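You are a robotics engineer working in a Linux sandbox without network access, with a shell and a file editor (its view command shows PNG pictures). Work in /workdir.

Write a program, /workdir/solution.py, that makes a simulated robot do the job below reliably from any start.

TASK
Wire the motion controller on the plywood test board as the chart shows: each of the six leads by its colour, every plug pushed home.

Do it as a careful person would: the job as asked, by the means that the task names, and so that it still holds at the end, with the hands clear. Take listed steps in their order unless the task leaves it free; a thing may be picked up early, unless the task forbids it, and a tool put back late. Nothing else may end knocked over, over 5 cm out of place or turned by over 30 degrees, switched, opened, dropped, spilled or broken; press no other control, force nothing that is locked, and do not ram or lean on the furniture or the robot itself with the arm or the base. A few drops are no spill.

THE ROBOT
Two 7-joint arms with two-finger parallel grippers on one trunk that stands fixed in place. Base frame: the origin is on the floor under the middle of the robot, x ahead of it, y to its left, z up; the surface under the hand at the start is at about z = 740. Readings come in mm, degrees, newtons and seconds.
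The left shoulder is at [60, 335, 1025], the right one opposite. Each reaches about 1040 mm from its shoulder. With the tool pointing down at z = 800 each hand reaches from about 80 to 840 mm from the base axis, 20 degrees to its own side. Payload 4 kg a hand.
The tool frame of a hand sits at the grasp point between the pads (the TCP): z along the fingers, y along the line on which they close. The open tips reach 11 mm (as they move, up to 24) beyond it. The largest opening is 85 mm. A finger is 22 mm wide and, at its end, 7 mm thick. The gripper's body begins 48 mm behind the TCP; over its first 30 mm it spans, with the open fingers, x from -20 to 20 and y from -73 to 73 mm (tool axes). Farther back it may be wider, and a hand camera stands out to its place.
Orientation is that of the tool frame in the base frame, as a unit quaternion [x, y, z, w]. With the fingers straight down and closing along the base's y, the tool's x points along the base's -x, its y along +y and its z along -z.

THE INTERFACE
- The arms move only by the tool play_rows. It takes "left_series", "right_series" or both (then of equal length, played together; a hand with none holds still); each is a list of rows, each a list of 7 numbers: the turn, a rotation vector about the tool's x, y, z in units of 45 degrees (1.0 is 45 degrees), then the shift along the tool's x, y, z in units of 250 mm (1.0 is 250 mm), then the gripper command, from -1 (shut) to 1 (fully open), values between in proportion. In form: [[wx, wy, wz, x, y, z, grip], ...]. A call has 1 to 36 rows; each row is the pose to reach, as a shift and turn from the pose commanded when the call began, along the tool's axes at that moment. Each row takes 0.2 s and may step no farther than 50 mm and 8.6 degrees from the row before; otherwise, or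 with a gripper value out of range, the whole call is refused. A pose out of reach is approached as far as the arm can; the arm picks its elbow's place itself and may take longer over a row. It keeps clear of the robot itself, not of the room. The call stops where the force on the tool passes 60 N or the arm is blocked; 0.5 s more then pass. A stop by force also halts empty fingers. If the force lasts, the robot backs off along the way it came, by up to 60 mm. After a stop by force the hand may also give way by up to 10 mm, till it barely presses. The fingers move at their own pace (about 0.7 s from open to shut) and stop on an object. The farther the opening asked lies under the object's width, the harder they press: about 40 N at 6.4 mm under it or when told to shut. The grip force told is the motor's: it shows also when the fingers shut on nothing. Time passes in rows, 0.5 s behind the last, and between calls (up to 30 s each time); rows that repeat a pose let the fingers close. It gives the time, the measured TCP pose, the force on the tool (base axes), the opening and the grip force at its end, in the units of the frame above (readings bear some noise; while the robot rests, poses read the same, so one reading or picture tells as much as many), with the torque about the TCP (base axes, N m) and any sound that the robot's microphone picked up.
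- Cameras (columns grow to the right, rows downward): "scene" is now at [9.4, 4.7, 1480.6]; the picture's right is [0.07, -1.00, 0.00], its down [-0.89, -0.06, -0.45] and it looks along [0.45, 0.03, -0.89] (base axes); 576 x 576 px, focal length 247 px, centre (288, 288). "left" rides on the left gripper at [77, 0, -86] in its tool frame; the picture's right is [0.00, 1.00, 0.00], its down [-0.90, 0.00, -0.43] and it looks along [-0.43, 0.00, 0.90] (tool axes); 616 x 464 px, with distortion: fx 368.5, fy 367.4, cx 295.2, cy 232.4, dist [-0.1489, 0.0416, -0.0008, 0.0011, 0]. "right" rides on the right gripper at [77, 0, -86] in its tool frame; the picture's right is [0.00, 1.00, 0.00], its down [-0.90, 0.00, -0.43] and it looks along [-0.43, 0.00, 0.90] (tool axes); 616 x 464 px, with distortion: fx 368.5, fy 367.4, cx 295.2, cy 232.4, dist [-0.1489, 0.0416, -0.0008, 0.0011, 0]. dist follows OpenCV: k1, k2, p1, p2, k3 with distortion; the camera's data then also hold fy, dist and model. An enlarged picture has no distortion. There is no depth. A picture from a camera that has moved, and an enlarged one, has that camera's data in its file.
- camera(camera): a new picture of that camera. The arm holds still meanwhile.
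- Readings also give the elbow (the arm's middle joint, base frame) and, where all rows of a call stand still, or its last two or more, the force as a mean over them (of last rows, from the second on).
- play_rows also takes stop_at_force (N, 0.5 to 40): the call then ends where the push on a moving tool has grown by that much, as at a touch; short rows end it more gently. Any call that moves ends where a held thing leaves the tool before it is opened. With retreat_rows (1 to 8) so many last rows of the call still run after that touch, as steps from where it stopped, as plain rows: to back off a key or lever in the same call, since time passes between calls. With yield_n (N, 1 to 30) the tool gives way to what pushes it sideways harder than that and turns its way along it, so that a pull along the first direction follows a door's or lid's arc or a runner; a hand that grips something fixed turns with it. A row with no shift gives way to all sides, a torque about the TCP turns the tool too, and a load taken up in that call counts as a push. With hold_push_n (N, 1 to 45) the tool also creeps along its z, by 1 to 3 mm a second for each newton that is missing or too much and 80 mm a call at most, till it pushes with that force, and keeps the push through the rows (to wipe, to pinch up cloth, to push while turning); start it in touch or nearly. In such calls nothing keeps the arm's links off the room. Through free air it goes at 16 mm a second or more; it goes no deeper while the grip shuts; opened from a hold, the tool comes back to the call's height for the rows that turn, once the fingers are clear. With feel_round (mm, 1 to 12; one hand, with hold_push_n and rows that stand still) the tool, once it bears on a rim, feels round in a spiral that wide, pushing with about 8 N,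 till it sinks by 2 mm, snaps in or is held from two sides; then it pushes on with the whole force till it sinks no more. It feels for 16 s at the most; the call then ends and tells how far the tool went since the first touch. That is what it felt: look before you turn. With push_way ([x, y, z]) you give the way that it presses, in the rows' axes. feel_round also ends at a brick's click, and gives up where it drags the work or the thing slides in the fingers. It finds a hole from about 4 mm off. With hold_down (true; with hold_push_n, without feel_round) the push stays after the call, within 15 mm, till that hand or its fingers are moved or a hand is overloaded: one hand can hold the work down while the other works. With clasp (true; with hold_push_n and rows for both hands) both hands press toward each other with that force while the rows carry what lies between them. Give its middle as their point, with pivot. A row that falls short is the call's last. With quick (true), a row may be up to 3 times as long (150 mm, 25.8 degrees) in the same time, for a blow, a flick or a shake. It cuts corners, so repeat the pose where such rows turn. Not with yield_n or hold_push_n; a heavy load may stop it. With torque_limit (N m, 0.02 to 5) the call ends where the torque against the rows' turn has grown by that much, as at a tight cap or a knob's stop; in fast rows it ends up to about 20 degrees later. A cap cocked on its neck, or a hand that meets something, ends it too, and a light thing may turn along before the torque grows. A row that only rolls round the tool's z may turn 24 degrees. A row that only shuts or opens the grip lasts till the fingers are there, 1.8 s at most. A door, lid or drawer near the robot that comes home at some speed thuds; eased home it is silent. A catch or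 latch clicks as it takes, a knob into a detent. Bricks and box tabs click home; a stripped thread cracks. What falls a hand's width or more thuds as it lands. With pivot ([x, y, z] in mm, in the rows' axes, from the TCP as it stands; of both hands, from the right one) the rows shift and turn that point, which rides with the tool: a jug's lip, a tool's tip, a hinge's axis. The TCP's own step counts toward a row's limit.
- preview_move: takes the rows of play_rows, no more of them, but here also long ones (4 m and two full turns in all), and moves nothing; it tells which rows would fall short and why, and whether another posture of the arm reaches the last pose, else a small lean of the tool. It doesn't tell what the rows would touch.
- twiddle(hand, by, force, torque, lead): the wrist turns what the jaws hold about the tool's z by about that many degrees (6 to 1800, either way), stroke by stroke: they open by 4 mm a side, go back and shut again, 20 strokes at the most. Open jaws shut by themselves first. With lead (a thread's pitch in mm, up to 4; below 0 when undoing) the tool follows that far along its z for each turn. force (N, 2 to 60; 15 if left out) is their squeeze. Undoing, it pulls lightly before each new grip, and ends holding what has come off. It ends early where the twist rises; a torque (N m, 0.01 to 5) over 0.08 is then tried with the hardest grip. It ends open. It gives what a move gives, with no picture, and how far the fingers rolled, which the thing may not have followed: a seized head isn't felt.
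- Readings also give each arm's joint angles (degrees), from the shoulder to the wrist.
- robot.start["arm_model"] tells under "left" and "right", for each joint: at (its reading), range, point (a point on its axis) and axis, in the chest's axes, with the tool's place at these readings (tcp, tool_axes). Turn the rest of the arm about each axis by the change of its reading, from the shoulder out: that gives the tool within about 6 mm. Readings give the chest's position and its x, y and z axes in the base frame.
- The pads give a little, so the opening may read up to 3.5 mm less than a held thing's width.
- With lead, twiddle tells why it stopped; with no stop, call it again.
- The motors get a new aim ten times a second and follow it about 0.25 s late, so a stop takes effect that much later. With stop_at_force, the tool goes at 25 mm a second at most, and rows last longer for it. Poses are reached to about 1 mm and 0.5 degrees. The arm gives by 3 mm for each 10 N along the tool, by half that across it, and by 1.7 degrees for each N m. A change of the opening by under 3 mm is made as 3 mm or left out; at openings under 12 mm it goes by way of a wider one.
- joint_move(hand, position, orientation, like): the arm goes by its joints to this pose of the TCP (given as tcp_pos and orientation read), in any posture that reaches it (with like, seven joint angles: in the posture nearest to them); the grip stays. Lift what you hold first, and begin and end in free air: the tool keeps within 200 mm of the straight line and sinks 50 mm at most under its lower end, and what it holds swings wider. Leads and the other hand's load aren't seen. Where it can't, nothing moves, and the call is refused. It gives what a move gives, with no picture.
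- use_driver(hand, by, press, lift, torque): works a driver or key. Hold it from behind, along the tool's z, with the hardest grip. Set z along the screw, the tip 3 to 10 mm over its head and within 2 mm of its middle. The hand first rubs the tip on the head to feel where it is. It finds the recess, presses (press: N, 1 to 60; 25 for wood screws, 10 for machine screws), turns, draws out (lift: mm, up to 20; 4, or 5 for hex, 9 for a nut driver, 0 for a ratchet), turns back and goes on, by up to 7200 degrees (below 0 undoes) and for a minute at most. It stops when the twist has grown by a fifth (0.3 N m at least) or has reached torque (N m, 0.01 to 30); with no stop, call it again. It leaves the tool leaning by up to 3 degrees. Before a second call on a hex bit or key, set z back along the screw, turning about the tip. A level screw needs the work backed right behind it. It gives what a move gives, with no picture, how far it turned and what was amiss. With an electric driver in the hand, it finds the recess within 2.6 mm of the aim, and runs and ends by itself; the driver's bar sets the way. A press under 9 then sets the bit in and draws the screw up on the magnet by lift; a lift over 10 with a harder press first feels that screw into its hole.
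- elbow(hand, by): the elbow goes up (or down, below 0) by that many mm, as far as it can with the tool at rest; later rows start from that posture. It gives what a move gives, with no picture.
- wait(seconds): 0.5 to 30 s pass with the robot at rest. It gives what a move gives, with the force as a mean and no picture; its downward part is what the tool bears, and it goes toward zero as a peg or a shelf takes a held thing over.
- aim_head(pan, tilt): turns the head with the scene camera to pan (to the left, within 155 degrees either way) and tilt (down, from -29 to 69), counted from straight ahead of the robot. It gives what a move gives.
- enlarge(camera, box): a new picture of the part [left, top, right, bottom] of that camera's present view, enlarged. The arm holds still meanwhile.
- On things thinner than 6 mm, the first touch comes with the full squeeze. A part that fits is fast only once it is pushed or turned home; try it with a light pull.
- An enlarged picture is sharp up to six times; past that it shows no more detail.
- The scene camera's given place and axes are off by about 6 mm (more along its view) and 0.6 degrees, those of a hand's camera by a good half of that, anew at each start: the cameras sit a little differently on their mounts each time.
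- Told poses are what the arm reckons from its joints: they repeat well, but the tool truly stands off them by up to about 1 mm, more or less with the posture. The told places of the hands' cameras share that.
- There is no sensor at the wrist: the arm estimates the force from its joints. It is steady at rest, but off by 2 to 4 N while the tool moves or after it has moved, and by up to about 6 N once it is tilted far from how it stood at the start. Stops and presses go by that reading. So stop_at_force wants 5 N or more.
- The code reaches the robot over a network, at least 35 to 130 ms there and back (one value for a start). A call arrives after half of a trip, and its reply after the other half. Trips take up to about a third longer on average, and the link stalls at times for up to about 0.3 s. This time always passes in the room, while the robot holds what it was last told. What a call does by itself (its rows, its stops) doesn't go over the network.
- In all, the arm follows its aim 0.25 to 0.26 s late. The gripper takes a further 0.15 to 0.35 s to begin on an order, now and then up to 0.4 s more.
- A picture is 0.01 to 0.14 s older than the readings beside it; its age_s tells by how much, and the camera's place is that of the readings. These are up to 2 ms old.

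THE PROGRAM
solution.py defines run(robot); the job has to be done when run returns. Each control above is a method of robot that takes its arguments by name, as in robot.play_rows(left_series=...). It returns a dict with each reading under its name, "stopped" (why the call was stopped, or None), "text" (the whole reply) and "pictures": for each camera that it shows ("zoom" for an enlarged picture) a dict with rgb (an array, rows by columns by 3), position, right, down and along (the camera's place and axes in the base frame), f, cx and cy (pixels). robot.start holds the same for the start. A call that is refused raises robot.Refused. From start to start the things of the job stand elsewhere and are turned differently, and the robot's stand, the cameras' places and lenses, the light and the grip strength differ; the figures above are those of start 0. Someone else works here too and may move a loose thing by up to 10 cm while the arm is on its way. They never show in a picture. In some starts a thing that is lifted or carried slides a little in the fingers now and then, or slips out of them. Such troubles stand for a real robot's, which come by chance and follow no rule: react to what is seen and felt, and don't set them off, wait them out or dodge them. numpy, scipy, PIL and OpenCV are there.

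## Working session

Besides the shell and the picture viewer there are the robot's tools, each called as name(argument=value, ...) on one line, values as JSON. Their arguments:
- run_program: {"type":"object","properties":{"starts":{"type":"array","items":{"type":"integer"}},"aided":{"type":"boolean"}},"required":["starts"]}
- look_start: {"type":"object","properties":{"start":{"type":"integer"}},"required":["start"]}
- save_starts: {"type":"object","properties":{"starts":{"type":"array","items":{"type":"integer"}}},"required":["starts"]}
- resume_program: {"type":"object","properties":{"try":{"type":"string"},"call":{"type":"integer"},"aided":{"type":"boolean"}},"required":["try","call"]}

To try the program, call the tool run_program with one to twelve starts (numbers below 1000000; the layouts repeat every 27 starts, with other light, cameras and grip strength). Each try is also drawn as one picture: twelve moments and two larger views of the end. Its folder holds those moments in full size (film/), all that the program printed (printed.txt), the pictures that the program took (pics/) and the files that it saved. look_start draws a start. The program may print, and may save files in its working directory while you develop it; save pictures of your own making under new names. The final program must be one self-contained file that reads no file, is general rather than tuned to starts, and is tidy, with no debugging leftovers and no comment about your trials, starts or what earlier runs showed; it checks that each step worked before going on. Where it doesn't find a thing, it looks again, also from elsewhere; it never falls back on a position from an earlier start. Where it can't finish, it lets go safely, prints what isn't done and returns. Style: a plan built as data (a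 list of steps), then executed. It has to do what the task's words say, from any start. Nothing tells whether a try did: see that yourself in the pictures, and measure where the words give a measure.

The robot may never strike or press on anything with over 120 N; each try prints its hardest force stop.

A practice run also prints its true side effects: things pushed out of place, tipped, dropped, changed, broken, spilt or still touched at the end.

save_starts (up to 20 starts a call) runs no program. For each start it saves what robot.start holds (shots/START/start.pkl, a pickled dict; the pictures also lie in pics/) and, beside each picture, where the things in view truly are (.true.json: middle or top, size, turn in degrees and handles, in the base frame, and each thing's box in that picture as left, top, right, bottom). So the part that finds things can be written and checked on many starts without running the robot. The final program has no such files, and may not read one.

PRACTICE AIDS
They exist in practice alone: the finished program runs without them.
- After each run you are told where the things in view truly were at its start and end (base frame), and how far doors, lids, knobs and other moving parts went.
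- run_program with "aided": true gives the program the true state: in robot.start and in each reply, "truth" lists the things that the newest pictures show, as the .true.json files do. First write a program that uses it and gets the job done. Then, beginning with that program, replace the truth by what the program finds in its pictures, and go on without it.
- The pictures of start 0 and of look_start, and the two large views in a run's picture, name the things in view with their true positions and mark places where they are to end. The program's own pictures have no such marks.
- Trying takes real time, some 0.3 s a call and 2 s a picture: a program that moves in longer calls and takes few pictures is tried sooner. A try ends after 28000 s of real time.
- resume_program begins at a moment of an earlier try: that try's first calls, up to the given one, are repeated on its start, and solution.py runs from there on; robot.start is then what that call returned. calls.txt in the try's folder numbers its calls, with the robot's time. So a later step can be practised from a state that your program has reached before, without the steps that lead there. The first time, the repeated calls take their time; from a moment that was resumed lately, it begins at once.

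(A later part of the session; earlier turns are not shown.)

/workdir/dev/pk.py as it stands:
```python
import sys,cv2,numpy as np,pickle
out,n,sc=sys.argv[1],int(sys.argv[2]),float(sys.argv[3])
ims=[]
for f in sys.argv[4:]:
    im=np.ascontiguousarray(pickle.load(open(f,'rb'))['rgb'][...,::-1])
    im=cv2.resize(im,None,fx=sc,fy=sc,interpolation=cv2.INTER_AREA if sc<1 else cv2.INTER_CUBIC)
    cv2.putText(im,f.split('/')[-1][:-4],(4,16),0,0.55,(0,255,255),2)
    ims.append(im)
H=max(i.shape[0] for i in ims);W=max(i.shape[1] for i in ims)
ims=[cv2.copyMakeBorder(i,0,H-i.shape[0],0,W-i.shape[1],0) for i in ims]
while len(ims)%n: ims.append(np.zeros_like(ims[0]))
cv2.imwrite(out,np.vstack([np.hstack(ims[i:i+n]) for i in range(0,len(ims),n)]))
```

run_program(starts=[19,22,9,5,4,7,13,20,6,8], aided=true)

```text
start 19: the program ran to its end; ended at 1235 s after 685 calls; force stops 0; side effects: none; picture: runs/018_start19/film.png
truly, at the start (base frame, mm): red lead middle [612.0, -386.0, 743.0]; red plug middle [579.0, -287.0, 747.0], turned -65.0 degrees; red plug middle [618.0, -281.0, 747.0], turned -85.0 degrees; green lead middle [746.0, 356.0, 743.0]; green plug middle [695.0, 266.0, 747.0], turned -103.0 degrees; green plug middle [733.0, 253.0, 747.0], turned -100.0 degrees; blue lead middle [465.0, -356.0, 743.0]; blue plug middle [416.0, -263.0, 747.0], turned -70.0 degrees; blue plug middle [455.0, -251.0, 747.0], turned -63.0 degrees; yellow lead middle [485.0, 296.0, 743.0]; yellow plug middle [498.0, 191.0, 746.0], turned -68.0 degrees; yellow plug middle [536.0, 203.0, 746.0], turned -58.0 degrees; white lead middle [677.0, -404.0, 743.0]; white plug middle [676.0, -299.0, 746.0], turned -97.0 degrees; white plug middle [713.0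, -306.0, 746.0], turned -92.0 degrees; black lead middle [598.0, 362.0, 743.0]
truly, at the end (base frame, mm): red lead middle [599.0, 86.0, 896.0]; red plug middle [670.0, 63.0, 823.0], turned -90.0 degrees; red plug middle [559.0, 80.0, 794.0], turned 90.0 degrees; green lead middle [628.0, 80.0, 854.0]; green plug middle [670.0, 5.0, 823.0], turned 90.0 degrees; green plug middle [560.0, 38.0, 793.0], turned -90.0 degrees; blue lead middle [652.0, 29.0, 832.0]; blue plug middle [560.0, -4.0, 793.0], turned 90.0 degrees; blue plug middle [670.0, 121.0, 823.0], turned -90.0 degrees; yellow lead middle [580.0, -84.0, 812.0]; yellow plug middle [560.0, -46.0, 793.0], turned -91.0 degrees; yellow plug middle [668.0, -117.0, 791.0], turned 120.0 degrees; white lead middle [610.0, -163.0, 795.0]; white plug middle [560.0, -88.0, 793.0], turned 90.0 degrees; white plug middle [664.0, -173.0, 785.0], turned -62.0 degrees; black lead middle [567.0, -66.0, 841.0]
Setback with the white lead from PROBE to PLATE: stopped in row 10 (right hand): the held thing left the tool; the commanded pose is now the measured one.
Setback with the white lead from PROBE to PLATE: the lead has slipped from the right hand.
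Setback with the yellow lead from LIMIT to SENSOR: stopped in row 6 (left hand): the held thing left the tool; the commanded pose is now the measured one.
Setback with the yellow lead from LIMIT to SENSOR: the lead has slipped from the left hand.

start 22: the program ran to its end; ended at 879 s after 525 calls; force stops 0; side effects: none; picture: runs/018_start22/film.png
truly, at the start (base frame, mm): red lead middle [656.0, -203.0, 744.0]; red plug middle [644.0, -101.0, 747.0], turned -20.0 degrees; red plug middle [675.0, -99.0, 747.0], turned -2.0 degrees; green lead middle [699.0, 470.0, 745.0]; green plug middle [730.0, 371.0, 747.0], turned -159.0 degrees; green plug middle [765.0, 389.0, 747.0], turned -115.0 degrees; blue lead middle [483.0, -124.0, 743.0]; blue plug middle [478.0, -19.0, 747.0], turned -95.0 degrees; blue plug middle [518.0, -25.0, 747.0], turned -88.0 degrees; yellow lead middle [550.0, 379.0, 743.0]; yellow plug middle [471.0, 310.0, 746.0], turned -124.0 degrees; yellow plug middle [502.0, 285.0, 746.0], turned -114.0 degrees; white lead middle [709.0, -212.0, 744.0]; white plug middle [752.0, -113.0, 746.0], turned -124.0 degrees; white plug middle [766.0, -131.0, 746.0], turned 174.0 degrees; black lead middle [702.0, 494.0, 754.0]
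truly, at the end (base frame, mm): red lead middle [729.0, -200.0, 754.0]; red plug middle [676.0, -109.0, 747.0], turned -148.0 degrees; red plug middle [696.0, -106.0, 747.0], turned -155.0 degrees; green lead middle [664.0, 221.0, 820.0]; green plug middle [720.0, 155.0, 823.0], turned -91.0 degrees; green plug middle [610.0, 188.0, 793.0], turned 89.0 degrees; blue lead middle [483.0, -124.0, 743.0]; blue plug middle [478.0, -19.0, 747.0], turned -95.0 degrees; blue plug middle [518.0, -25.0, 747.0], turned -88.0 degrees; yellow lead middle [692.0, 120.0, 819.0]; yellow plug middle [718.0, 33.0, 791.0], turned 119.0 degrees; yellow plug middle [610.0, 104.0, 793.0], turned -91.0 degrees; white lead middle [652.0, -24.0, 808.0]; white plug middle [714.0, -23.0, 785.0], turned -151.0 degrees; white plug middle [610.0, 62.0, 793.0], turned 179.0 degrees; black lead middle [633.0, 103.0, 851.0]
Setback with the green lead from Y to Y MOTOR: the fingers met something over the green plug.
Setback with the red lead from X to X MOTOR: the red lead is not to be seen.
Setback with the red lead from X to X MOTOR: the red lead is not to be seen.
Setback with the red lead from X to X MOTOR: the red lead is not to be seen.
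Setback with the red lead from X to X MOTOR: the red lead is not to be seen.
ABORTED

start 9: the program ran to its end; ended at 577 s after 349 calls; force stops 0; side effects: none; picture: runs/018_start9/film.png
truly, at the start (base frame, mm): red lead middle [682.0, -209.0, 748.0]; red plug middle [649.0, -113.0, 748.0], turned -78.0 degrees; red plug middle [688.0, -105.0, 747.0], turned 61.0 degrees; green lead middle [700.0, 502.0, 744.0]; green plug middle [717.0, 400.0, 747.0], turned -151.0 degrees; green plug middle [735.0, 407.0, 747.0], turned 176.0 degrees; blue lead middle [415.0, -159.0, 743.0]; blue plug middle [433.0, -55.0, 747.0], turned -107.0 degrees; blue plug middle [471.0, -70.0, 747.0], turned -101.0 degrees; yellow lead middle [345.0, 361.0, 743.0]; yellow plug middle [378.0, 261.0, 746.0], turned -56.0 degrees; yellow plug middle [413.0, 281.0, 746.0], turned -47.0 degrees; white lead middle [648.0, -284.0, 743.0]; white plug middle [617.0, -183.0, 746.0], turned -82.0 degrees; white plug middle [657.0, -179.0, 746.0], turned -28.0 degrees; black lead middle [646.0, 512.0, 744.0]
truly, at the end (base frame, mm): red lead middle [689.0, -208.0, 747.0]; red plug middle [653.0, -113.0, 747.0], turned 48.0 degrees; red plug middle [688.0, -105.0, 747.0], turned 49.0 degrees; green lead middle [650.0, 474.0, 757.0]; green plug middle [714.0, 397.0, 748.0], turned 37.0 degrees; green plug middle [729.0, 408.0, 747.0], turned 47.0 degrees; blue lead middle [415.0, -159.0, 743.0]; blue plug middle [433.0, -55.0, 747.0], turned -107.0 degrees; blue plug middle [471.0, -70.0, 747.0], turned -101.0 degrees; yellow lead middle [643.0, 119.0, 822.0]; yellow plug middle [668.0, 33.0, 791.0], turned 120.0 degrees; yellow plug middle [560.0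, 104.0, 793.0], turned -90.0 degrees; white lead middle [611.0, -11.0, 794.0]; white plug middle [560.0, 62.0, 793.0], turned 90.0 degrees; white plug middle [664.0, -23.0, 785.0], turned -60.0 degrees; black lead middle [587.0, 59.0, 822.0]
Setback with the black lead from POWER to SUPPLY: the fingers met something over the black plug.
Setback with the green lead from Y to Y MOTOR: the green lead is not to be seen.
Setback with the green lead from Y to Y MOTOR: the green lead is not to be seen.
Setback with the green lead from Y to Y MOTOR: the green lead is not to be seen.
Setback with the green lead from Y to Y MOTOR: the green lead is not to be seen.
ABORTED

start 5: the program ran to its end; ended at 1076 s after 625 calls; force stops 0; side effects: none; picture: runs/018_start5/film.png
truly, at the start (base frame, mm): red lead middle [650.0, -283.0, 744.0]; red plug middle [593.0, -197.0, 747.0], turned 6.0 degrees; red plug middle [619.0, -182.0, 748.0], turned -59.0 degrees; green lead middle [761.0, 384.0, 743.0]; green plug middle [777.0, 280.0, 747.0], turned -65.0 degrees; green plug middle [814.0, 294.0, 747.0], turned -62.0 degrees; blue lead middle [438.0, -245.0, 743.0]; blue plug middle [433.0, -140.0, 747.0], turned -95.0 degrees; blue plug middle [472.0, -146.0, 747.0], turned -88.0 degrees; yellow lead middle [407.0, 313.0, 743.0]; yellow plug middle [430.0, 210.0, 746.0], turned -62.0 degrees; yellow plug middle [466.0, 226.0, 746.0], turned -53.0 degrees; white lead middle [689.0, -257.0, 743.0]; white plug middle [670.0, -148.0, 746.0], turned -32.0 degrees; white plug middle [713.0, -161.0, 746.0], turned -90.0 degrees; black lead middle [598.0, 447.0, 743.0]
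truly, at the end (base frame, mm): red lead middle [606.0, 201.0, 883.0]; red plug middle [670.0, 163.0, 823.0], turned -90.0 degrees; red plug middle [560.0, 180.0, 793.0], turned 90.0 degrees; green lead middle [614.0, 126.0, 893.0]; green plug middle [670.0, 105.0, 823.0], turned 90.0 degrees; green plug middle [560.0, 138.0, 793.0], turned -90.0 degrees; blue lead middle [653.0, 127.0, 837.0]; blue plug middle [560.0, 96.0, 793.0], turned 90.0 degrees; blue plug middle [670.0, 221.0, 823.0], turned -90.0 degrees; yellow lead middle [643.0, 69.0, 820.0]; yellow plug middle [668.0, -17.0, 791.0], turned 120.0 degrees; yellow plug middle [560.0, 54.0, 793.0], turned -90.0 degrees; white lead middle [607.0, -67.0, 798.0]; white plug middle [560.0, 12.0, 793.0], turned 89.0 degrees; white plug middle [664.0, -73.0, 785.0], turned -61.0 degrees; black lead middle [633.0, 0.0, 882.0]

start 4: the program ran to its end; ended at 1094 s after 644 calls; force stops 0; side effects: none; picture: runs/018_start4/film.png
truly, at the start (base frame, mm): red lead middle [675.0, -236.0, 745.0]; red plug middle [608.0, -151.0, 748.0], turned -60.0 degrees; red plug middle [641.0, -140.0, 748.0], turned -58.0 degrees; green lead middle [639.0, 455.0, 743.0]; green plug middle [682.0, 359.0, 747.0], turned -37.0 degrees; green plug middle [715.0, 384.0, 747.0], turned -68.0 degrees; blue lead middle [474.0, -208.0, 743.0]; blue plug middle [518.0, -113.0, 747.0], turned -122.0 degrees; blue plug middle [550.0, -136.0, 747.0], turned -116.0 degrees; yellow lead middle [395.0, 374.0, 743.0]; yellow plug middle [377.0, 270.0, 746.0], turned -85.0 degrees; yellow plug middle [417.0, 271.0, 746.0], turned -75.0 degrees; white lead middle [641.0, -222.0, 743.0]; white plug middle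 [687.0, -126.0, 746.0], turned -75.0 degrees; white plug middle [719.0, -153.0, 746.0], turned 52.0 degrees; black lead middle [581.0, 506.0, 744.0]
truly, at the end (base frame, mm): red lead middle [630.0, 173.0, 830.0]; red plug middle [670.0, 213.0, 823.0], turned 89.0 degrees; red plug middle [560.0, 230.0, 793.0], turned -91.0 degrees; green lead middle [614.0, 175.0, 891.0]; green plug middle [670.0, 155.0, 823.0], turned 89.0 degrees; green plug middle [560.0, 188.0, 793.0], turned -90.0 degrees; blue lead middle [652.0, 174.0, 841.0]; blue plug middle [560.0, 146.0, 793.0], turned 91.0 degrees; blue plug middle [670.0, 271.0, 823.0], turned -91.0 degrees; yellow lead middle [579.0, 65.0, 812.0]; yellow plug middle [560.0, 104.0, 793.0], turned -91.0 degrees; yellow plug middle [668.0, 33.0, 791.0], turned 119.0 degrees; white lead middle [610.0, -13.0, 796.0]; white plug middle [560.0, 62.0, 793.0], turned 88.0 degrees; white plug middle [664.0, -23.0, 785.0], turned -61.0 degrees; black lead middle [630.0, 50.0, 882.0]
Setback with the red lead from X to X MOTOR: the fingers met something over the red plug.

start 7: the program ran to its end; ended at 1131 s after 668 calls; force stops 0; side effects: none; picture: runs/018_start7/film.png
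truly, at the start (base frame, mm): red lead middle [601.0, -329.0, 743.0]; red plug middle [586.0, -225.0, 747.0], turned -89.0 degrees; red plug middle [626.0, -227.0, 747.0], turned -82.0 degrees; green lead middle [666.0, 393.0, 744.0]; green plug middle [675.0, 288.0, 748.0], turned -73.0 degrees; green plug middle [715.0, 301.0, 747.0], turned 5.0 degrees; blue lead middle [416.0, -206.0, 743.0]; blue plug middle [403.0, -102.0, 747.0], turned -91.0 degrees; blue plug middle [443.0, -104.0, 747.0], turned -84.0 degrees; yellow lead middle [393.0, 373.0, 743.0]; yellow plug middle [433.0, 276.0, 746.0], turned -52.0 degrees; yellow plug middle [467.0, 298.0, 746.0], turned -43.0 degrees; white lead middle [819.0, -264.0, 743.0]; white plug middle [770.0, -172.0, 746.0], turned -72.0 degrees; white plug middle [808.0, -160.0, 746.0], turned -56.0 degrees; black lead middle [644.0, 354.0, 743.0]
truly, at the end (base frame, mm): red lead middle [627.0, 69.0, 836.0]; red plug middle [561.0, 130.0, 793.0], turned 90.0 degrees; red plug middle [670.0, 113.0, 823.0], turned -90.0 degrees; green lead middle [618.0, 89.0, 890.0]; green plug middle [670.0, 55.0, 823.0], turned 90.0 degrees; green plug middle [560.0, 88.0, 793.0], turned -90.0 degrees; blue lead middle [581.0, 126.0, 873.0]; blue plug middle [670.0, 171.0, 823.0], turned -90.0 degrees; blue plug middle [560.0, 46.0, 793.0], turned 90.0 degrees; yellow lead middle [642.0, 20.0, 817.0]; yellow plug middle [668.0, -67.0, 791.0], turned 119.0 degrees; yellow plug middle [560.0, 4.0, 793.0], turned -91.0 degrees; white lead middle [609.0, -117.0, 797.0]; white plug middle [560.0, -38.0, 793.0], turned 90.0 degrees; white plug middle [664.0, -123.0, 785.0], turned -60.0 degrees; black lead middle [569.0, -17.0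, 835.0]

start 13: the program ran to its end; ended at 1363 s after 779 calls; force stops 0; side effects: none; picture: runs/018_start13/film.png
truly, at the start (base frame, mm): red lead middle [640.0, -254.0, 743.0]; red plug middle [627.0, -150.0, 747.0], turned -90.0 degrees; red plug middle [667.0, -152.0, 747.0], turned -84.0 degrees; green lead middle [819.0, 429.0, 743.0]; green plug middle [801.0, 326.0, 747.0], turned -83.0 degrees; green plug middle [841.0, 327.0, 747.0], turned -81.0 degrees; blue lead middle [405.0, -210.0, 743.0]; blue plug middle [442.0, -111.0, 747.0], turned -118.0 degrees; blue plug middle [476.0, -132.0, 747.0], turned -111.0 degrees; yellow lead middle [602.0, 500.0, 745.0]; yellow plug middle [540.0, 414.0, 747.0], turned -114.0 degrees; yellow plug middle [580.0, 396.0, 747.0], turned -114.0 degrees; white lead middle [775.0, -243.0, 743.0]; white plug middle [731.0, -148.0, 746.0], turned -75.0 degrees; white plug middle [770.0, -138.0, 746.0], turned -59.0 degrees; black lead middle [615.0, 456.0, 743.0]
truly, at the end (base frame, mm): red lead middle [669.0, 170.0, 844.0]; red plug middle [610.0, 230.0, 793.0], turned 89.0 degrees; red plug middle [720.0, 213.0, 823.0], turned -91.0 degrees; green lead middle [643.0, 118.0, 821.0]; green plug middle [720.0, 155.0, 823.0], turned 90.0 degrees; green plug middle [610.0, 188.0, 794.0], turned 90.0 degrees; blue lead middle [685.0, 172.0, 843.0]; blue plug middle [610.0, 146.0, 793.0], turned 90.0 degrees; blue plug middle [720.0, 271.0, 823.0], turned -91.0 degrees; yellow lead middle [697.0, 117.0, 821.0]; yellow plug middle [718.0, 33.0, 791.0], turned 119.0 degrees; yellow plug middle [610.0, 104.0, 793.0], turned -100.0 degrees; white lead middle [656.0, 21.0, 877.0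]; white plug middle [610.0, 62.0, 793.0], turned -1.0 degrees; white plug middle [714.0, -23.0, 785.0], turned -60.0 degrees; black lead middle [688.0, 51.0, 863.0]
Setback with the green lead from Y to Y MOTOR: stopped in row 9 (right hand): the held thing left the tool; the commanded pose is now the measured one.
Setback with the green lead from Y to Y MOTOR: the lead has slipped from the right hand.
Setback with the green lead from Y to Y MOTOR: the left hand fell short of [ 692.  170. 1284.].
Setback with checking the leads: the white lead has come out again.

start 20: the program ran to its end; ended at 559 s after 313 calls; force stops 0; side effects: cw power plug in is still touched; cw power plug out is still touched; picture: runs/018_start20/film.png
truly, at the start (base frame, mm): red lead middle [599.0, -313.0, 743.0]; red plug middle [596.0, -209.0, 747.0], turned -99.0 degrees; red plug middle [638.0, -214.0, 747.0], turned -74.0 degrees; green lead middle [679.0, 389.0, 745.0]; green plug middle [724.0, 293.0, 747.0], turned -23.0 degrees; green plug middle [746.0, 314.0, 747.0], turned 23.0 degrees; blue lead middle [546.0, -303.0, 745.0]; blue plug middle [476.0, -230.0, 747.0], turned 30.0 degrees; blue plug middle [507.0, -201.0, 747.0], turned -19.0 degrees; yellow lead middle [415.0, 325.0, 743.0]; yellow plug middle [445.0, 224.0, 746.0], turned -59.0 degrees; yellow plug middle [480.0, 242.0, 746.0], turned -49.0 degrees; white lead middle [715.0, -360.0, 743.0]; white plug middle [686.0, -259.0, 746.0], turned -84.0 degrees; white plug middle [726.0, -255.0, 746.0], turned -68.0 degrees; black lead middle [633.0, 374.0, 743.0]
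truly, at the end (base frame, mm): red lead middle [599.0, -313.0, 743.0]; red plug middle [596.0, -209.0, 747.0], turned -99.0 degrees; red plug middle [638.0, -214.0, 747.0], turned -74.0 degrees; green lead middle [698.0, 399.0, 743.0]; green plug middle [724.0, 296.0, 747.0], turned 78.0 degrees; green plug middle [748.0, 311.0, 747.0], turned -60.0 degrees; blue lead middle [546.0, -303.0, 745.0]; blue plug middle [476.0, -230.0, 747.0], turned 30.0 degrees; blue plug middle [507.0, -201.0, 747.0], turned -19.0 degrees; yellow lead middle [642.0, 18.0, 842.0]; yellow plug middle [668.0, -67.0, 791.0], turned 118.0 degrees; yellow plug middle [560.0, 4.0, 793.0], turned -91.0 degrees; white lead middle [607.0, -117.0, 798.0]; white plug middle [560.0, -38.0, 793.0], turned 89.0 degrees; white plug middle [664.0, -123.0, 785.0], turned -64.0 degrees; black lead middle [552.0, -30.0, 909.0]
Setback with the black lead from POWER to SUPPLY: the socket SUPPLY is not clear to see.
Setback with the black lead from POWER to SUPPLY: the socket SUPPLY is not clear to see.
Setback with the black lead from POWER to SUPPLY: the socket SUPPLY is not clear to see.
Setback with the black lead from POWER to SUPPLY: the socket SUPPLY is not clear to see.
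Setback with the black lead from POWER to SUPPLY: the socket SUPPLY is not clear to see.
ABORTED

start 6: the program ran to its end; ended at 1246 s after 702 calls; force stops 0; side effects: none; picture: runs/018_start6/film.png
truly, at the start (base frame, mm): red lead middle [607.0, -365.0, 743.0]; red plug middle [592.0, -261.0, 747.0], turned -89.0 degrees; red plug middle [632.0, -263.0, 747.0], turned -83.0 degrees; green lead middle [733.0, 419.0, 743.0]; green plug middle [679.0, 330.0, 747.0], turned -105.0 degrees; green plug middle [716.0, 316.0, 747.0], turned -103.0 degrees; blue lead middle [528.0, -297.0, 743.0]; blue plug middle [454.0, -223.0, 747.0], turned -52.0 degrees; blue plug middle [487.0, -200.0, 747.0], turned -46.0 degrees; yellow lead middle [411.0, 310.0, 743.0]; yellow plug middle [446.0, 210.0, 746.0], turned -55.0 degrees; yellow plug middle [481.0, 230.0, 746.0], turned -46.0 degrees; white lead middle [733.0, -354.0, 743.0]; white plug middle [707.0, -252.0, 746.0], turned -86.0 degrees; white plug middle [747.0, -250.0, 746.0], turned -70.0 degrees; black lead middle [641.0, 362.0, 743.0]
truly, at the end (base frame, mm): red lead middle [627.0, 72.0, 831.0]; red plug middle [560.0, 130.0, 793.0], turned 89.0 degrees; red plug middle [670.0, 113.0, 823.0], turned -89.0 degrees; green lead middle [618.0, 90.0, 890.0]; green plug middle [670.0, 55.0, 823.0], turned 89.0 degrees; green plug middle [560.0, 88.0, 793.0], turned -90.0 degrees; blue lead middle [580.0, 130.0, 857.0]; blue plug middle [670.0, 171.0, 823.0], turned -91.0 degrees; blue plug middle [560.0, 46.0, 793.0], turned 90.0 degrees; yellow lead middle [579.0, -37.0, 815.0]; yellow plug middle [560.0, 4.0, 793.0], turned -92.0 degrees; yellow plug middle [668.0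, -67.0, 791.0], turned 119.0 degrees; white lead middle [609.0, -114.0, 795.0]; white plug middle [560.0, -38.0, 793.0], turned 89.0 degrees; white plug middle [664.0, -123.0, 785.0], turned -62.0 degrees; black lead middle [570.0, -17.0, 836.0]
Setback with the blue lead from Z to Z MOTOR: the blue plug does not go into Z.

start 8: the program ran to its end; ended at 1163 s after 673 calls; force stops 0; side effects: none; picture: runs/018_start8/film.png
truly, at the start (base frame, mm): red lead middle [641.0, -314.0, 743.0]; red plug middle [592.0, -221.0, 747.0], turned -70.0 degrees; red plug middle [630.0, -209.0, 747.0], turned -63.0 degrees; green lead middle [737.0, 446.0, 743.0]; green plug middle [687.0, 354.0, 747.0], turned -102.0 degrees; green plug middle [725.0, 342.0, 747.0], turned -100.0 degrees; blue lead middle [421.0, -265.0, 743.0]; blue plug middle [428.0, -160.0, 747.0], turned -102.0 degrees; blue plug middle [467.0, -170.0, 747.0], turned -95.0 degrees; yellow lead middle [507.0, 452.0, 743.0]; yellow plug middle [488.0, 349.0, 746.0], turned -85.0 degrees; yellow plug middle [528.0, 349.0, 746.0], turned -75.0 degrees; white lead middle [758.0, -248.0, 743.0]; white plug middle [686.0, -171.0, 746.0], turned -57.0 degrees; white plug middle [720.0, -150.0, 746.0], turned -41.0 degrees; black lead middle [661.0, 397.0, 743.0]
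truly, at the end (base frame, mm): red lead middle [628.0, 123.0, 828.0]; red plug middle [560.0, 180.0, 793.0], turned 90.0 degrees; red plug middle [670.0, 162.0, 823.0], turned -91.0 degrees; green lead middle [621.0, 150.0, 888.0]; green plug middle [670.0, 105.0, 823.0], turned 89.0 degrees; green plug middle [560.0, 138.0, 793.0], turned -90.0 degrees; blue lead middle [653.0, 125.0, 843.0]; blue plug middle [560.0, 96.0, 793.0], turned 90.0 degrees; blue plug middle [670.0, 221.0, 823.0], turned -90.0 degrees; yellow lead middle [579.0, 15.0, 811.0]; yellow plug middle [560.0, 54.0, 793.0], turned -91.0 degrees; yellow plug middle [668.0, -17.0, 791.0], turned 120.0 degrees; white lead middle [609.0, -64.0, 795.0]; white plug middle [560.0, 12.0, 793.0], turned 89.0 degrees; white plug middle [664.0, -73.0, 785.0], turned -62.0 degrees; black lead middle [635.0, -9.0, 878.0]
Setback with the white lead from PROBE to PLATE: stopped in row 10 (right hand): the held thing left the tool; the commanded pose is now the measured one.
Setback with the white lead from PROBE to PLATE: the lead has slipped from the right hand.
```

```bash
cd /workdir && for s in 19 8 13; do echo "=== $s"; grep -n -B12 -A3 "SETBACK" runs/018_start$s/log.txt | grep -v "moved px" | cut -c1-330 | sed "s/  */ /g" | head -60; done
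```

```text
=== 19
29- 109.2 > hand_over right left
30- 123.2 SNAP handed pic17
31- 123.2 < hand_over None | l [411 36 1103] w12.0 F[1 1 0] q[42 14 13 82 -15 78 -118] | r [409 -155 993] w49.6 F[0 1 0] q[7 12 4 112 -36 60 -73]
32- 123.2 > reach_for_hanging left right white
34- 147.5 spot_hanging [19, 20] q 1.00 d [-4.6 3.5 -4.5] tilt [-6.5 1.4] 7 yaw -93 ERR [-2.8 -0.2 0.1] yaw 98.0 tilt 5
35- 153.1 fit_plug [21, 22] q 0.88 d [ 2.1 0.7 -0.8] tilt [-5.6 1.3] 6 yaw -172 ERR [-0.7 0.4 -0.7] yaw 98.0 tilt 5
36- 157.0 > take_for_pushing right white
37- 159.2 INHAND taken right white pic24 w 13.2 true centre off (plug axes) [ 0.3 -0.5 -0.6] lean 35 yaw 98.0 tilt 5
38- 159.2 < take_for_pushing None | l [411 36 1103] w12.0 F[-1 2 1] q[42 14 13 82 -15 78 -118] | r [396 -20 813] w13.2 F[0 1 0] q[-92 -42 -138 124 28 4 104]
39- 159.2 > carry_to_station white
40- 167.2 ! play_rows {} ['heard: thud', 'stopped in row 10 (right hand): the held thing left the tool; the commanded pose is now the measured one']
41: 167.2 SETBACK in carry_to_station stopped in row 10 (right hand): the held thing left the tool; the commanded pose is now the measured one | l [494 36 997] w12.0 F[-2 0 -1] q[38 16 21 110 -49 37 -104] | r [314 -75 998] w0.0 F[0 0 0] q[-62 -5 -128 124 41 44 86]
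42- 167.2 SNAP setback pic25
43- 167.2 > gather white
44: 167.2 SETBACK in gather the lead has slipped from the right hand | l [494 36 997] w12.0 F[-2 0 -1] q[38 16 21 110 -49 37 -104] | r [314 -75 998] w0.0 F[0 0 0] q[-62 -5 -128 124 41 44 86]
45- 167.2 SNAP setback pic26
46- 167.2 > gather white
47- 167.2 > withdraw right
--
101- 385.7 > hand_over left right
102- 399.7 SNAP handed pic57
103- 399.7 < hand_over None | l [410 106 988] w49.6 F[-1 -2 -1] q[-24 19 -44 110 -21 48 -95] | r [397 -73 1098] w13.2 F[0 2 1] q[-73 -20 -120 96 24 66 130]
104- 399.7 > reach_for_hanging right left yellow
106- 410.8 spot_hanging [59, 60] q 0.80 d [ 2.2 -3.3 -9.2] tilt [-3.3 -2.1] 4 yaw 88 ERR [ 1.3 -1.6 -0.6] yaw 100.0 tilt 3
107- 415.6 fit_plug [61, 62] q 0.79 d [0.9 0.5 0.5] tilt [-2.1 -3.6] 4 yaw 107 ERR [ 2. -1.4 -0.1] yaw 100.0 tilt 3
108- 418.9 > take_for_pushing left yellow
109- 421.3 INHAND taken left yellow pic64 w 12.4 true centre off (plug axes) [ 0.7 -0.9 -0.2] lean 35 yaw 108.0 tilt 3
110- 421.3 < take_for_pushing None | l [406 -13 808] w12.4 F[0 0 -1] q[-4 51 -50 129 -30 -19 -98] | r [397 -73 1098] w13.2 F[0 2 1] q[-73 -20 -120 96 24 66 130]
111- 421.3 > carry_to_station yellow
112- 423.3 ! play_rows {} ['stopped in row 6 (left hand): the held thing left the tool; the commanded pose is now the measured one']
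113: 423.3 SETBACK in carry_to_station stopped in row 6 (left hand): the held thing left the tool; the commanded pose is now the measured one | l [417 50 853] w0.0 F[-1 -1 -2] q[-13 39 -50 132 -36 -10 -100] | r [410 -103 1074] w13.2 F[0 0 0] q[-68 -8 -114 108 29 51 120]
114- 423.3 SNAP setback pic65
115- 423.3 > gather yellow
116: 423.3 SETBACK in gather the lead has slipped from the left hand | l [417 50 853] w0.0 F[-1 -1 -2] q[-13 39 -50 132 -36 -10 -100] | r [410 -103 1074] w13.2 F[0 0 0] q[-68 -8 -114 108 29 51 120]
117- 423.3 SNAP setback pic66
118- 423.3 > gather yellow
119- 423.3 > withdraw left
=== 8
28- 103.8 > hand_over right left
29- 117.2 SNAP handed pic15
30- 117.2 < hand_over None | l [411 135 1105] w12.0 F[-1 0 1] q[21 8 2 88 -13 79 -108] | r [410 -56 994] w50.0 F[0 1 0] q[28 14 11 108 -39 55 -85]
31- 117.2 > reach_for_hanging left right white
33- 140.1 spot_hanging [17, 18] q 1.00 d [-1.5 8. -3.3] tilt [-4.3 1.5] 5 yaw -176 ERR [0. 0. 0.2] yaw 97.0 tilt 4
34- 145.1 fit_plug [19, 20] q 0.88 d [0.2 0.5 0. ] tilt [-3.6 -0. ] 4 yaw -172 ERR [-0. 0.4 0.2] yaw 97.0 tilt 4
35- 147.9 > take_for_pushing right white
36- 150.2 INHAND taken right white pic22 w 12.8 true centre off (plug axes) [ 0.1 -0.6 -0. ] lean 35 yaw 98.0 tilt 4
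37- 150.2 < take_for_pushing None | l [411 136 1105] w12.0 F[-1 1 0] q[21 8 2 88 -13 79 -108] | r [396 83 816] w12.8 F[-2 0 2] q[45 47 -36 108 85 56 54]
38- 150.2 > carry_to_station white
39- 157.8 ! play_rows {} ['heard: thud', 'stopped in row 10 (right hand): the held thing left the tool; the commanded pose is now the measured one']
40: 157.8 SETBACK in carry_to_station stopped in row 10 (right hand): the held thing left the tool; the commanded pose is now the measured one | l [494 138 998] w12.0 F[-2 0 -2] q[15 12 10 113 -47 43 -93] | r [315 24 999] w0.0 F[-1 -1 2] q[41 21 -48 109 56 68 66]
41- 157.8 SNAP setback pic23
42- 157.8 > gather white
43: 157.8 SETBACK in gather the lead has slipped from the right hand | l [494 138 998] w12.0 F[-2 0 -2] q[15 12 10 113 -47 43 -93] | r [315 24 999] w0.0 F[-1 -1 2] q[41 21 -48 109 56 68 66]
44- 157.8 SNAP setback pic24
45- 157.8 > gather white
46- 157.8 > withdraw right
=== 13
187- 657.4 spot_hanging [107, 108] q 1.00 d [ -3.9 -12. -12. ] tilt [ 6.9 -1.6] 7 yaw 85 ERR [-1.5 -0.8 0.7] yaw 85.0 tilt 7
188- 662.4 fit_plug [109, 110] q 0.92 d [-0. -0.3 0. ] tilt [ 7.1 -1.2] 7 yaw 85 ERR [-1.5 -1.1 0.7] yaw 85.0 tilt 7
189- 662.4 nose_is_broad pic110 -> False
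190- 665.1 > take_for_pushing left green
191- 667.3 INHAND taken left green pic112 w 14.0 true centre off (plug axes) [-0.2 1. -1.4] lean 40 yaw 85.0 tilt 7
192- 667.3 < take_for_pushing None | l [456 123 805] w14.0 F[0 -1 3] q[-17 46 -33 113 -23 26 -71] | r [447 72 1101] w14.8 F[0 2 0] q[56 35 -22 64 52 94 110]
193- 667.3 > carry_to_station green
194- 677.3 ! play_rows {} ['heard: thud', 'stopped in row 9 (right hand): the held thing left the tool; the commanded pose is now the measured one']
195- 677.3 SNAP setback pic113
196- 677.3 > gather green
197: 677.3 SETBACK in gather the lead has slipped from the right hand | l [692 170 995] w14.0 F[-1 -2 0] q[-14 54 -30 49 -16 79 -91] | r [506 54 1000] w0.0 F[0 1 1] q[40 29 -23 90 51 55 93]
198- 677.3 SNAP setback pic114
199- 677.3 > gather green
200- 677.3 > withdraw right
201- 689.0 ! play_rows {} ['heard: pop']
202: 689.0 SETBACK in gather the left hand fell short of [ 692. 170. 1284.] | l [690 173 1296] w14.0 F[-2 -2 0] q[-15 40 -33 26 -22 90 -93] | r [480 -290 1060] w30.0 F[0 3 0] q[9 15 5 86 -2 79 86]
203- 689.0 SNAP setback pic115
204- 689.0 > gather green
205- 689.0 > withdraw right
--
361-1181.2 > inspect green
362-1183.1 fit_socket [pic208] [608.3 185.3 781.1] d [-1.7 0.9 -0. ] q 0.42
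363-1183.1 fit_socket [pic209] [725.5 155.8 811.1] d [5.7 4.9 0. ] q 0.27
364-1183.1 > inspect black
365-1184.5 fit_socket [pic210] [607.7 19.1 781.1] d [-1.4 2.6 -0. ] q 0.33
366-1184.5 fit_socket [pic211] [711.2 88.8 787.1] d [-2.3 -0.1 -0. ] q 0.71
367-1184.5 > inspect yellow
368-1186.3 fit_socket [pic212] [607.2 104.8 781.1] d [-2.3 4.3 -0. ] q 0.62
369-1186.3 fit_socket [pic213] [714.8 30. 779.1] d [-2.3 1.1 -0. ] q 0.29
370-1186.3 > inspect white
371-1187.6 fit_socket [pic214] [710.4 -26.5 773.1] d [-2.4 0.6 0. ] q 0.50
372-1187.6 fit_socket [pic215] [610.8 59.3 781.1] d [ 1.5 0.9 -0. ] q 1.00
373:1187.6 SETBACK in inspect the white lead has come out again | l [480 420 1060] w30.0 F[-2 1 -1] q[-19 17 -9 84 3 80 -80] | r [523 16 913] w84.8 F[0 3 -1] q[43 32 -10 101 57 38 85]
374-1187.6 SNAP setback pic216
375-1187.6 > inspect blue
376-1189.5 fit_socket [pic217] [607.7 144.3 781.1] d [-2.1 1.9 0. ] q 0.46
```

View /workdir/runs/018_start13/film.png

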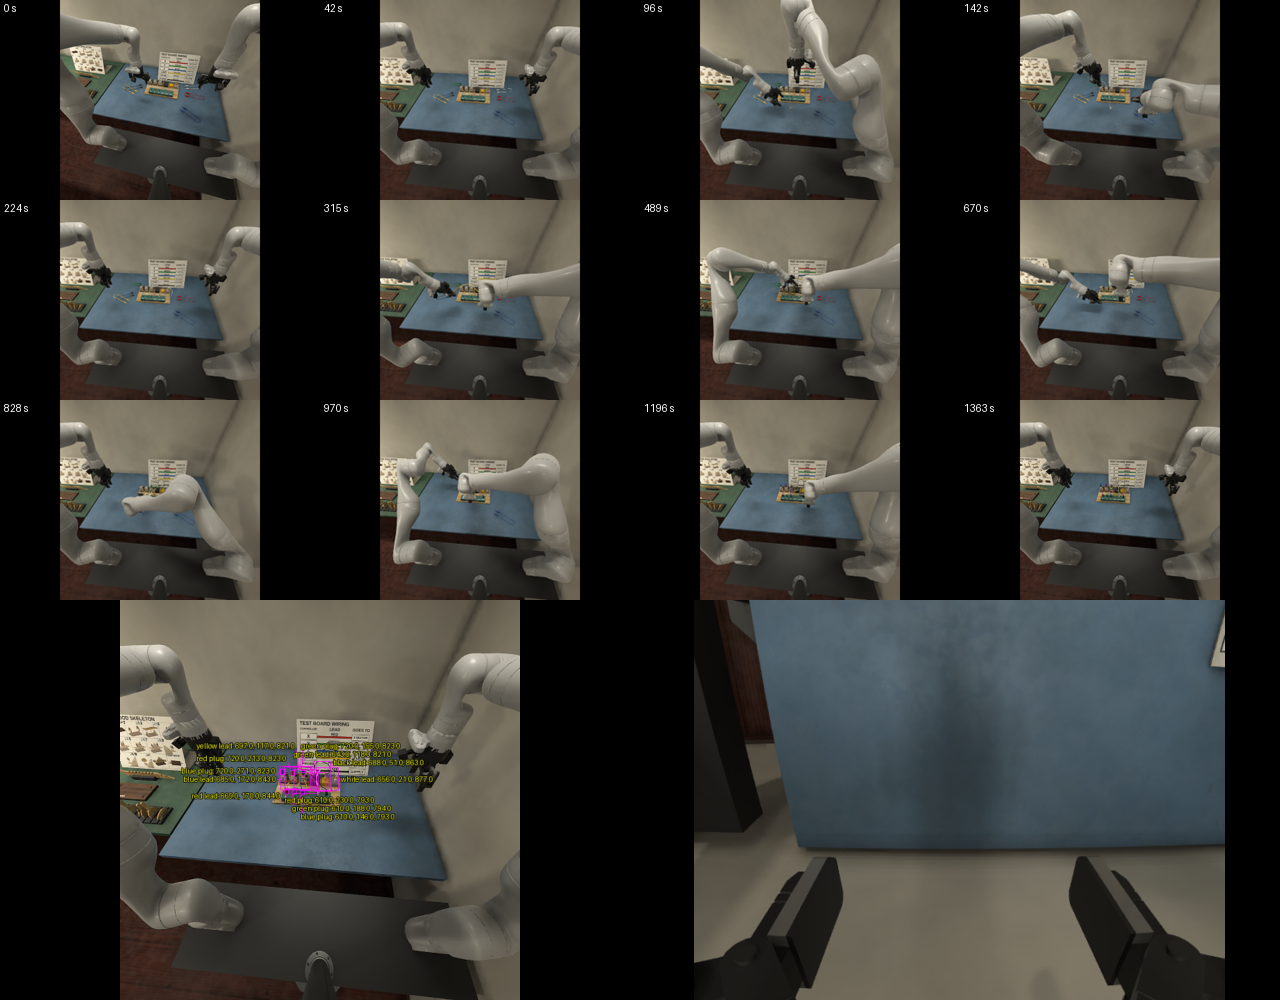

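```bash
cd /workdir && python3 dev/pk.py out/a.png 3 0.9 runs/018_start19/p025_scene.pkl runs/018_start8/p023_scene.pkl runs/018_start13/p113_scene.pkl runs/018_start19/p065_scene.pkl runs/018_start13/p115_scene.pkl runs/018_start13/p216_scene.pkl; grep -n "heard" runs/018_start*/log.txt | grep -v "snap" | cut -c1-200; sed -n 1,5p runs/018_start19/calls.txt | cut -c1-200; grep -n "^9[0-9]\|^10[0-9]" runs/018_start19/calls.txt | cut -c1-150 | head -30
```

```text
runs/018_start13/log.txt:194: 677.3       ! play_rows {} ['heard: thud', 'stopped in row 9 (right hand): the held thing left the tool; the commanded pose is now the measured one']
runs/018_start13/log.txt:201: 689.0       ! play_rows {} ['heard: pop']
runs/018_start13/log.txt:400:1218.1       ! play_rows {} ['heard: pop']
runs/018_start19/log.txt:40: 167.2       ! play_rows {} ['heard: thud', 'stopped in row 10 (right hand): the held thing left the tool; the commanded pose is now the measured one']
runs/018_start6/log.txt:337:1118.7       ! play_rows {} ['heard: pop']
runs/018_start8/log.txt:39: 157.8       ! play_rows {} ['heard: thud', 'stopped in row 10 (right hand): the held thing left the tool; the commanded pose is now the measured one']
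1 11.9 s joint_move
2 15.8 s joint_move
3 17.0 s aim_head
4 17.1 s camera
5 20.2 s play_rows
90:90 172.4 s play_rows
91:91 179.5 s joint_move
92:92 181.9 s play_rows
93:93 184.6 s play_rows
94:94 187.2 s play_rows
95:95 191.0 s play_rows
96:96 193.6 s play_rows
97:97 199.3 s wait
98:98 199.4 s enlarge
99:99 200.5 s wait
100:100 200.6 s enlarge
101:101 201.7 s play_rows
102:102 201.8 s enlarge
103:103 206.3 s play_rows
104:104 207.3 s play_rows
105:105 212.9 s wait
106:106 213.0 s enlarge
107:107 214.1 s wait
108:108 214.2 s enlarge
109:109 215.2 s play_rows
```

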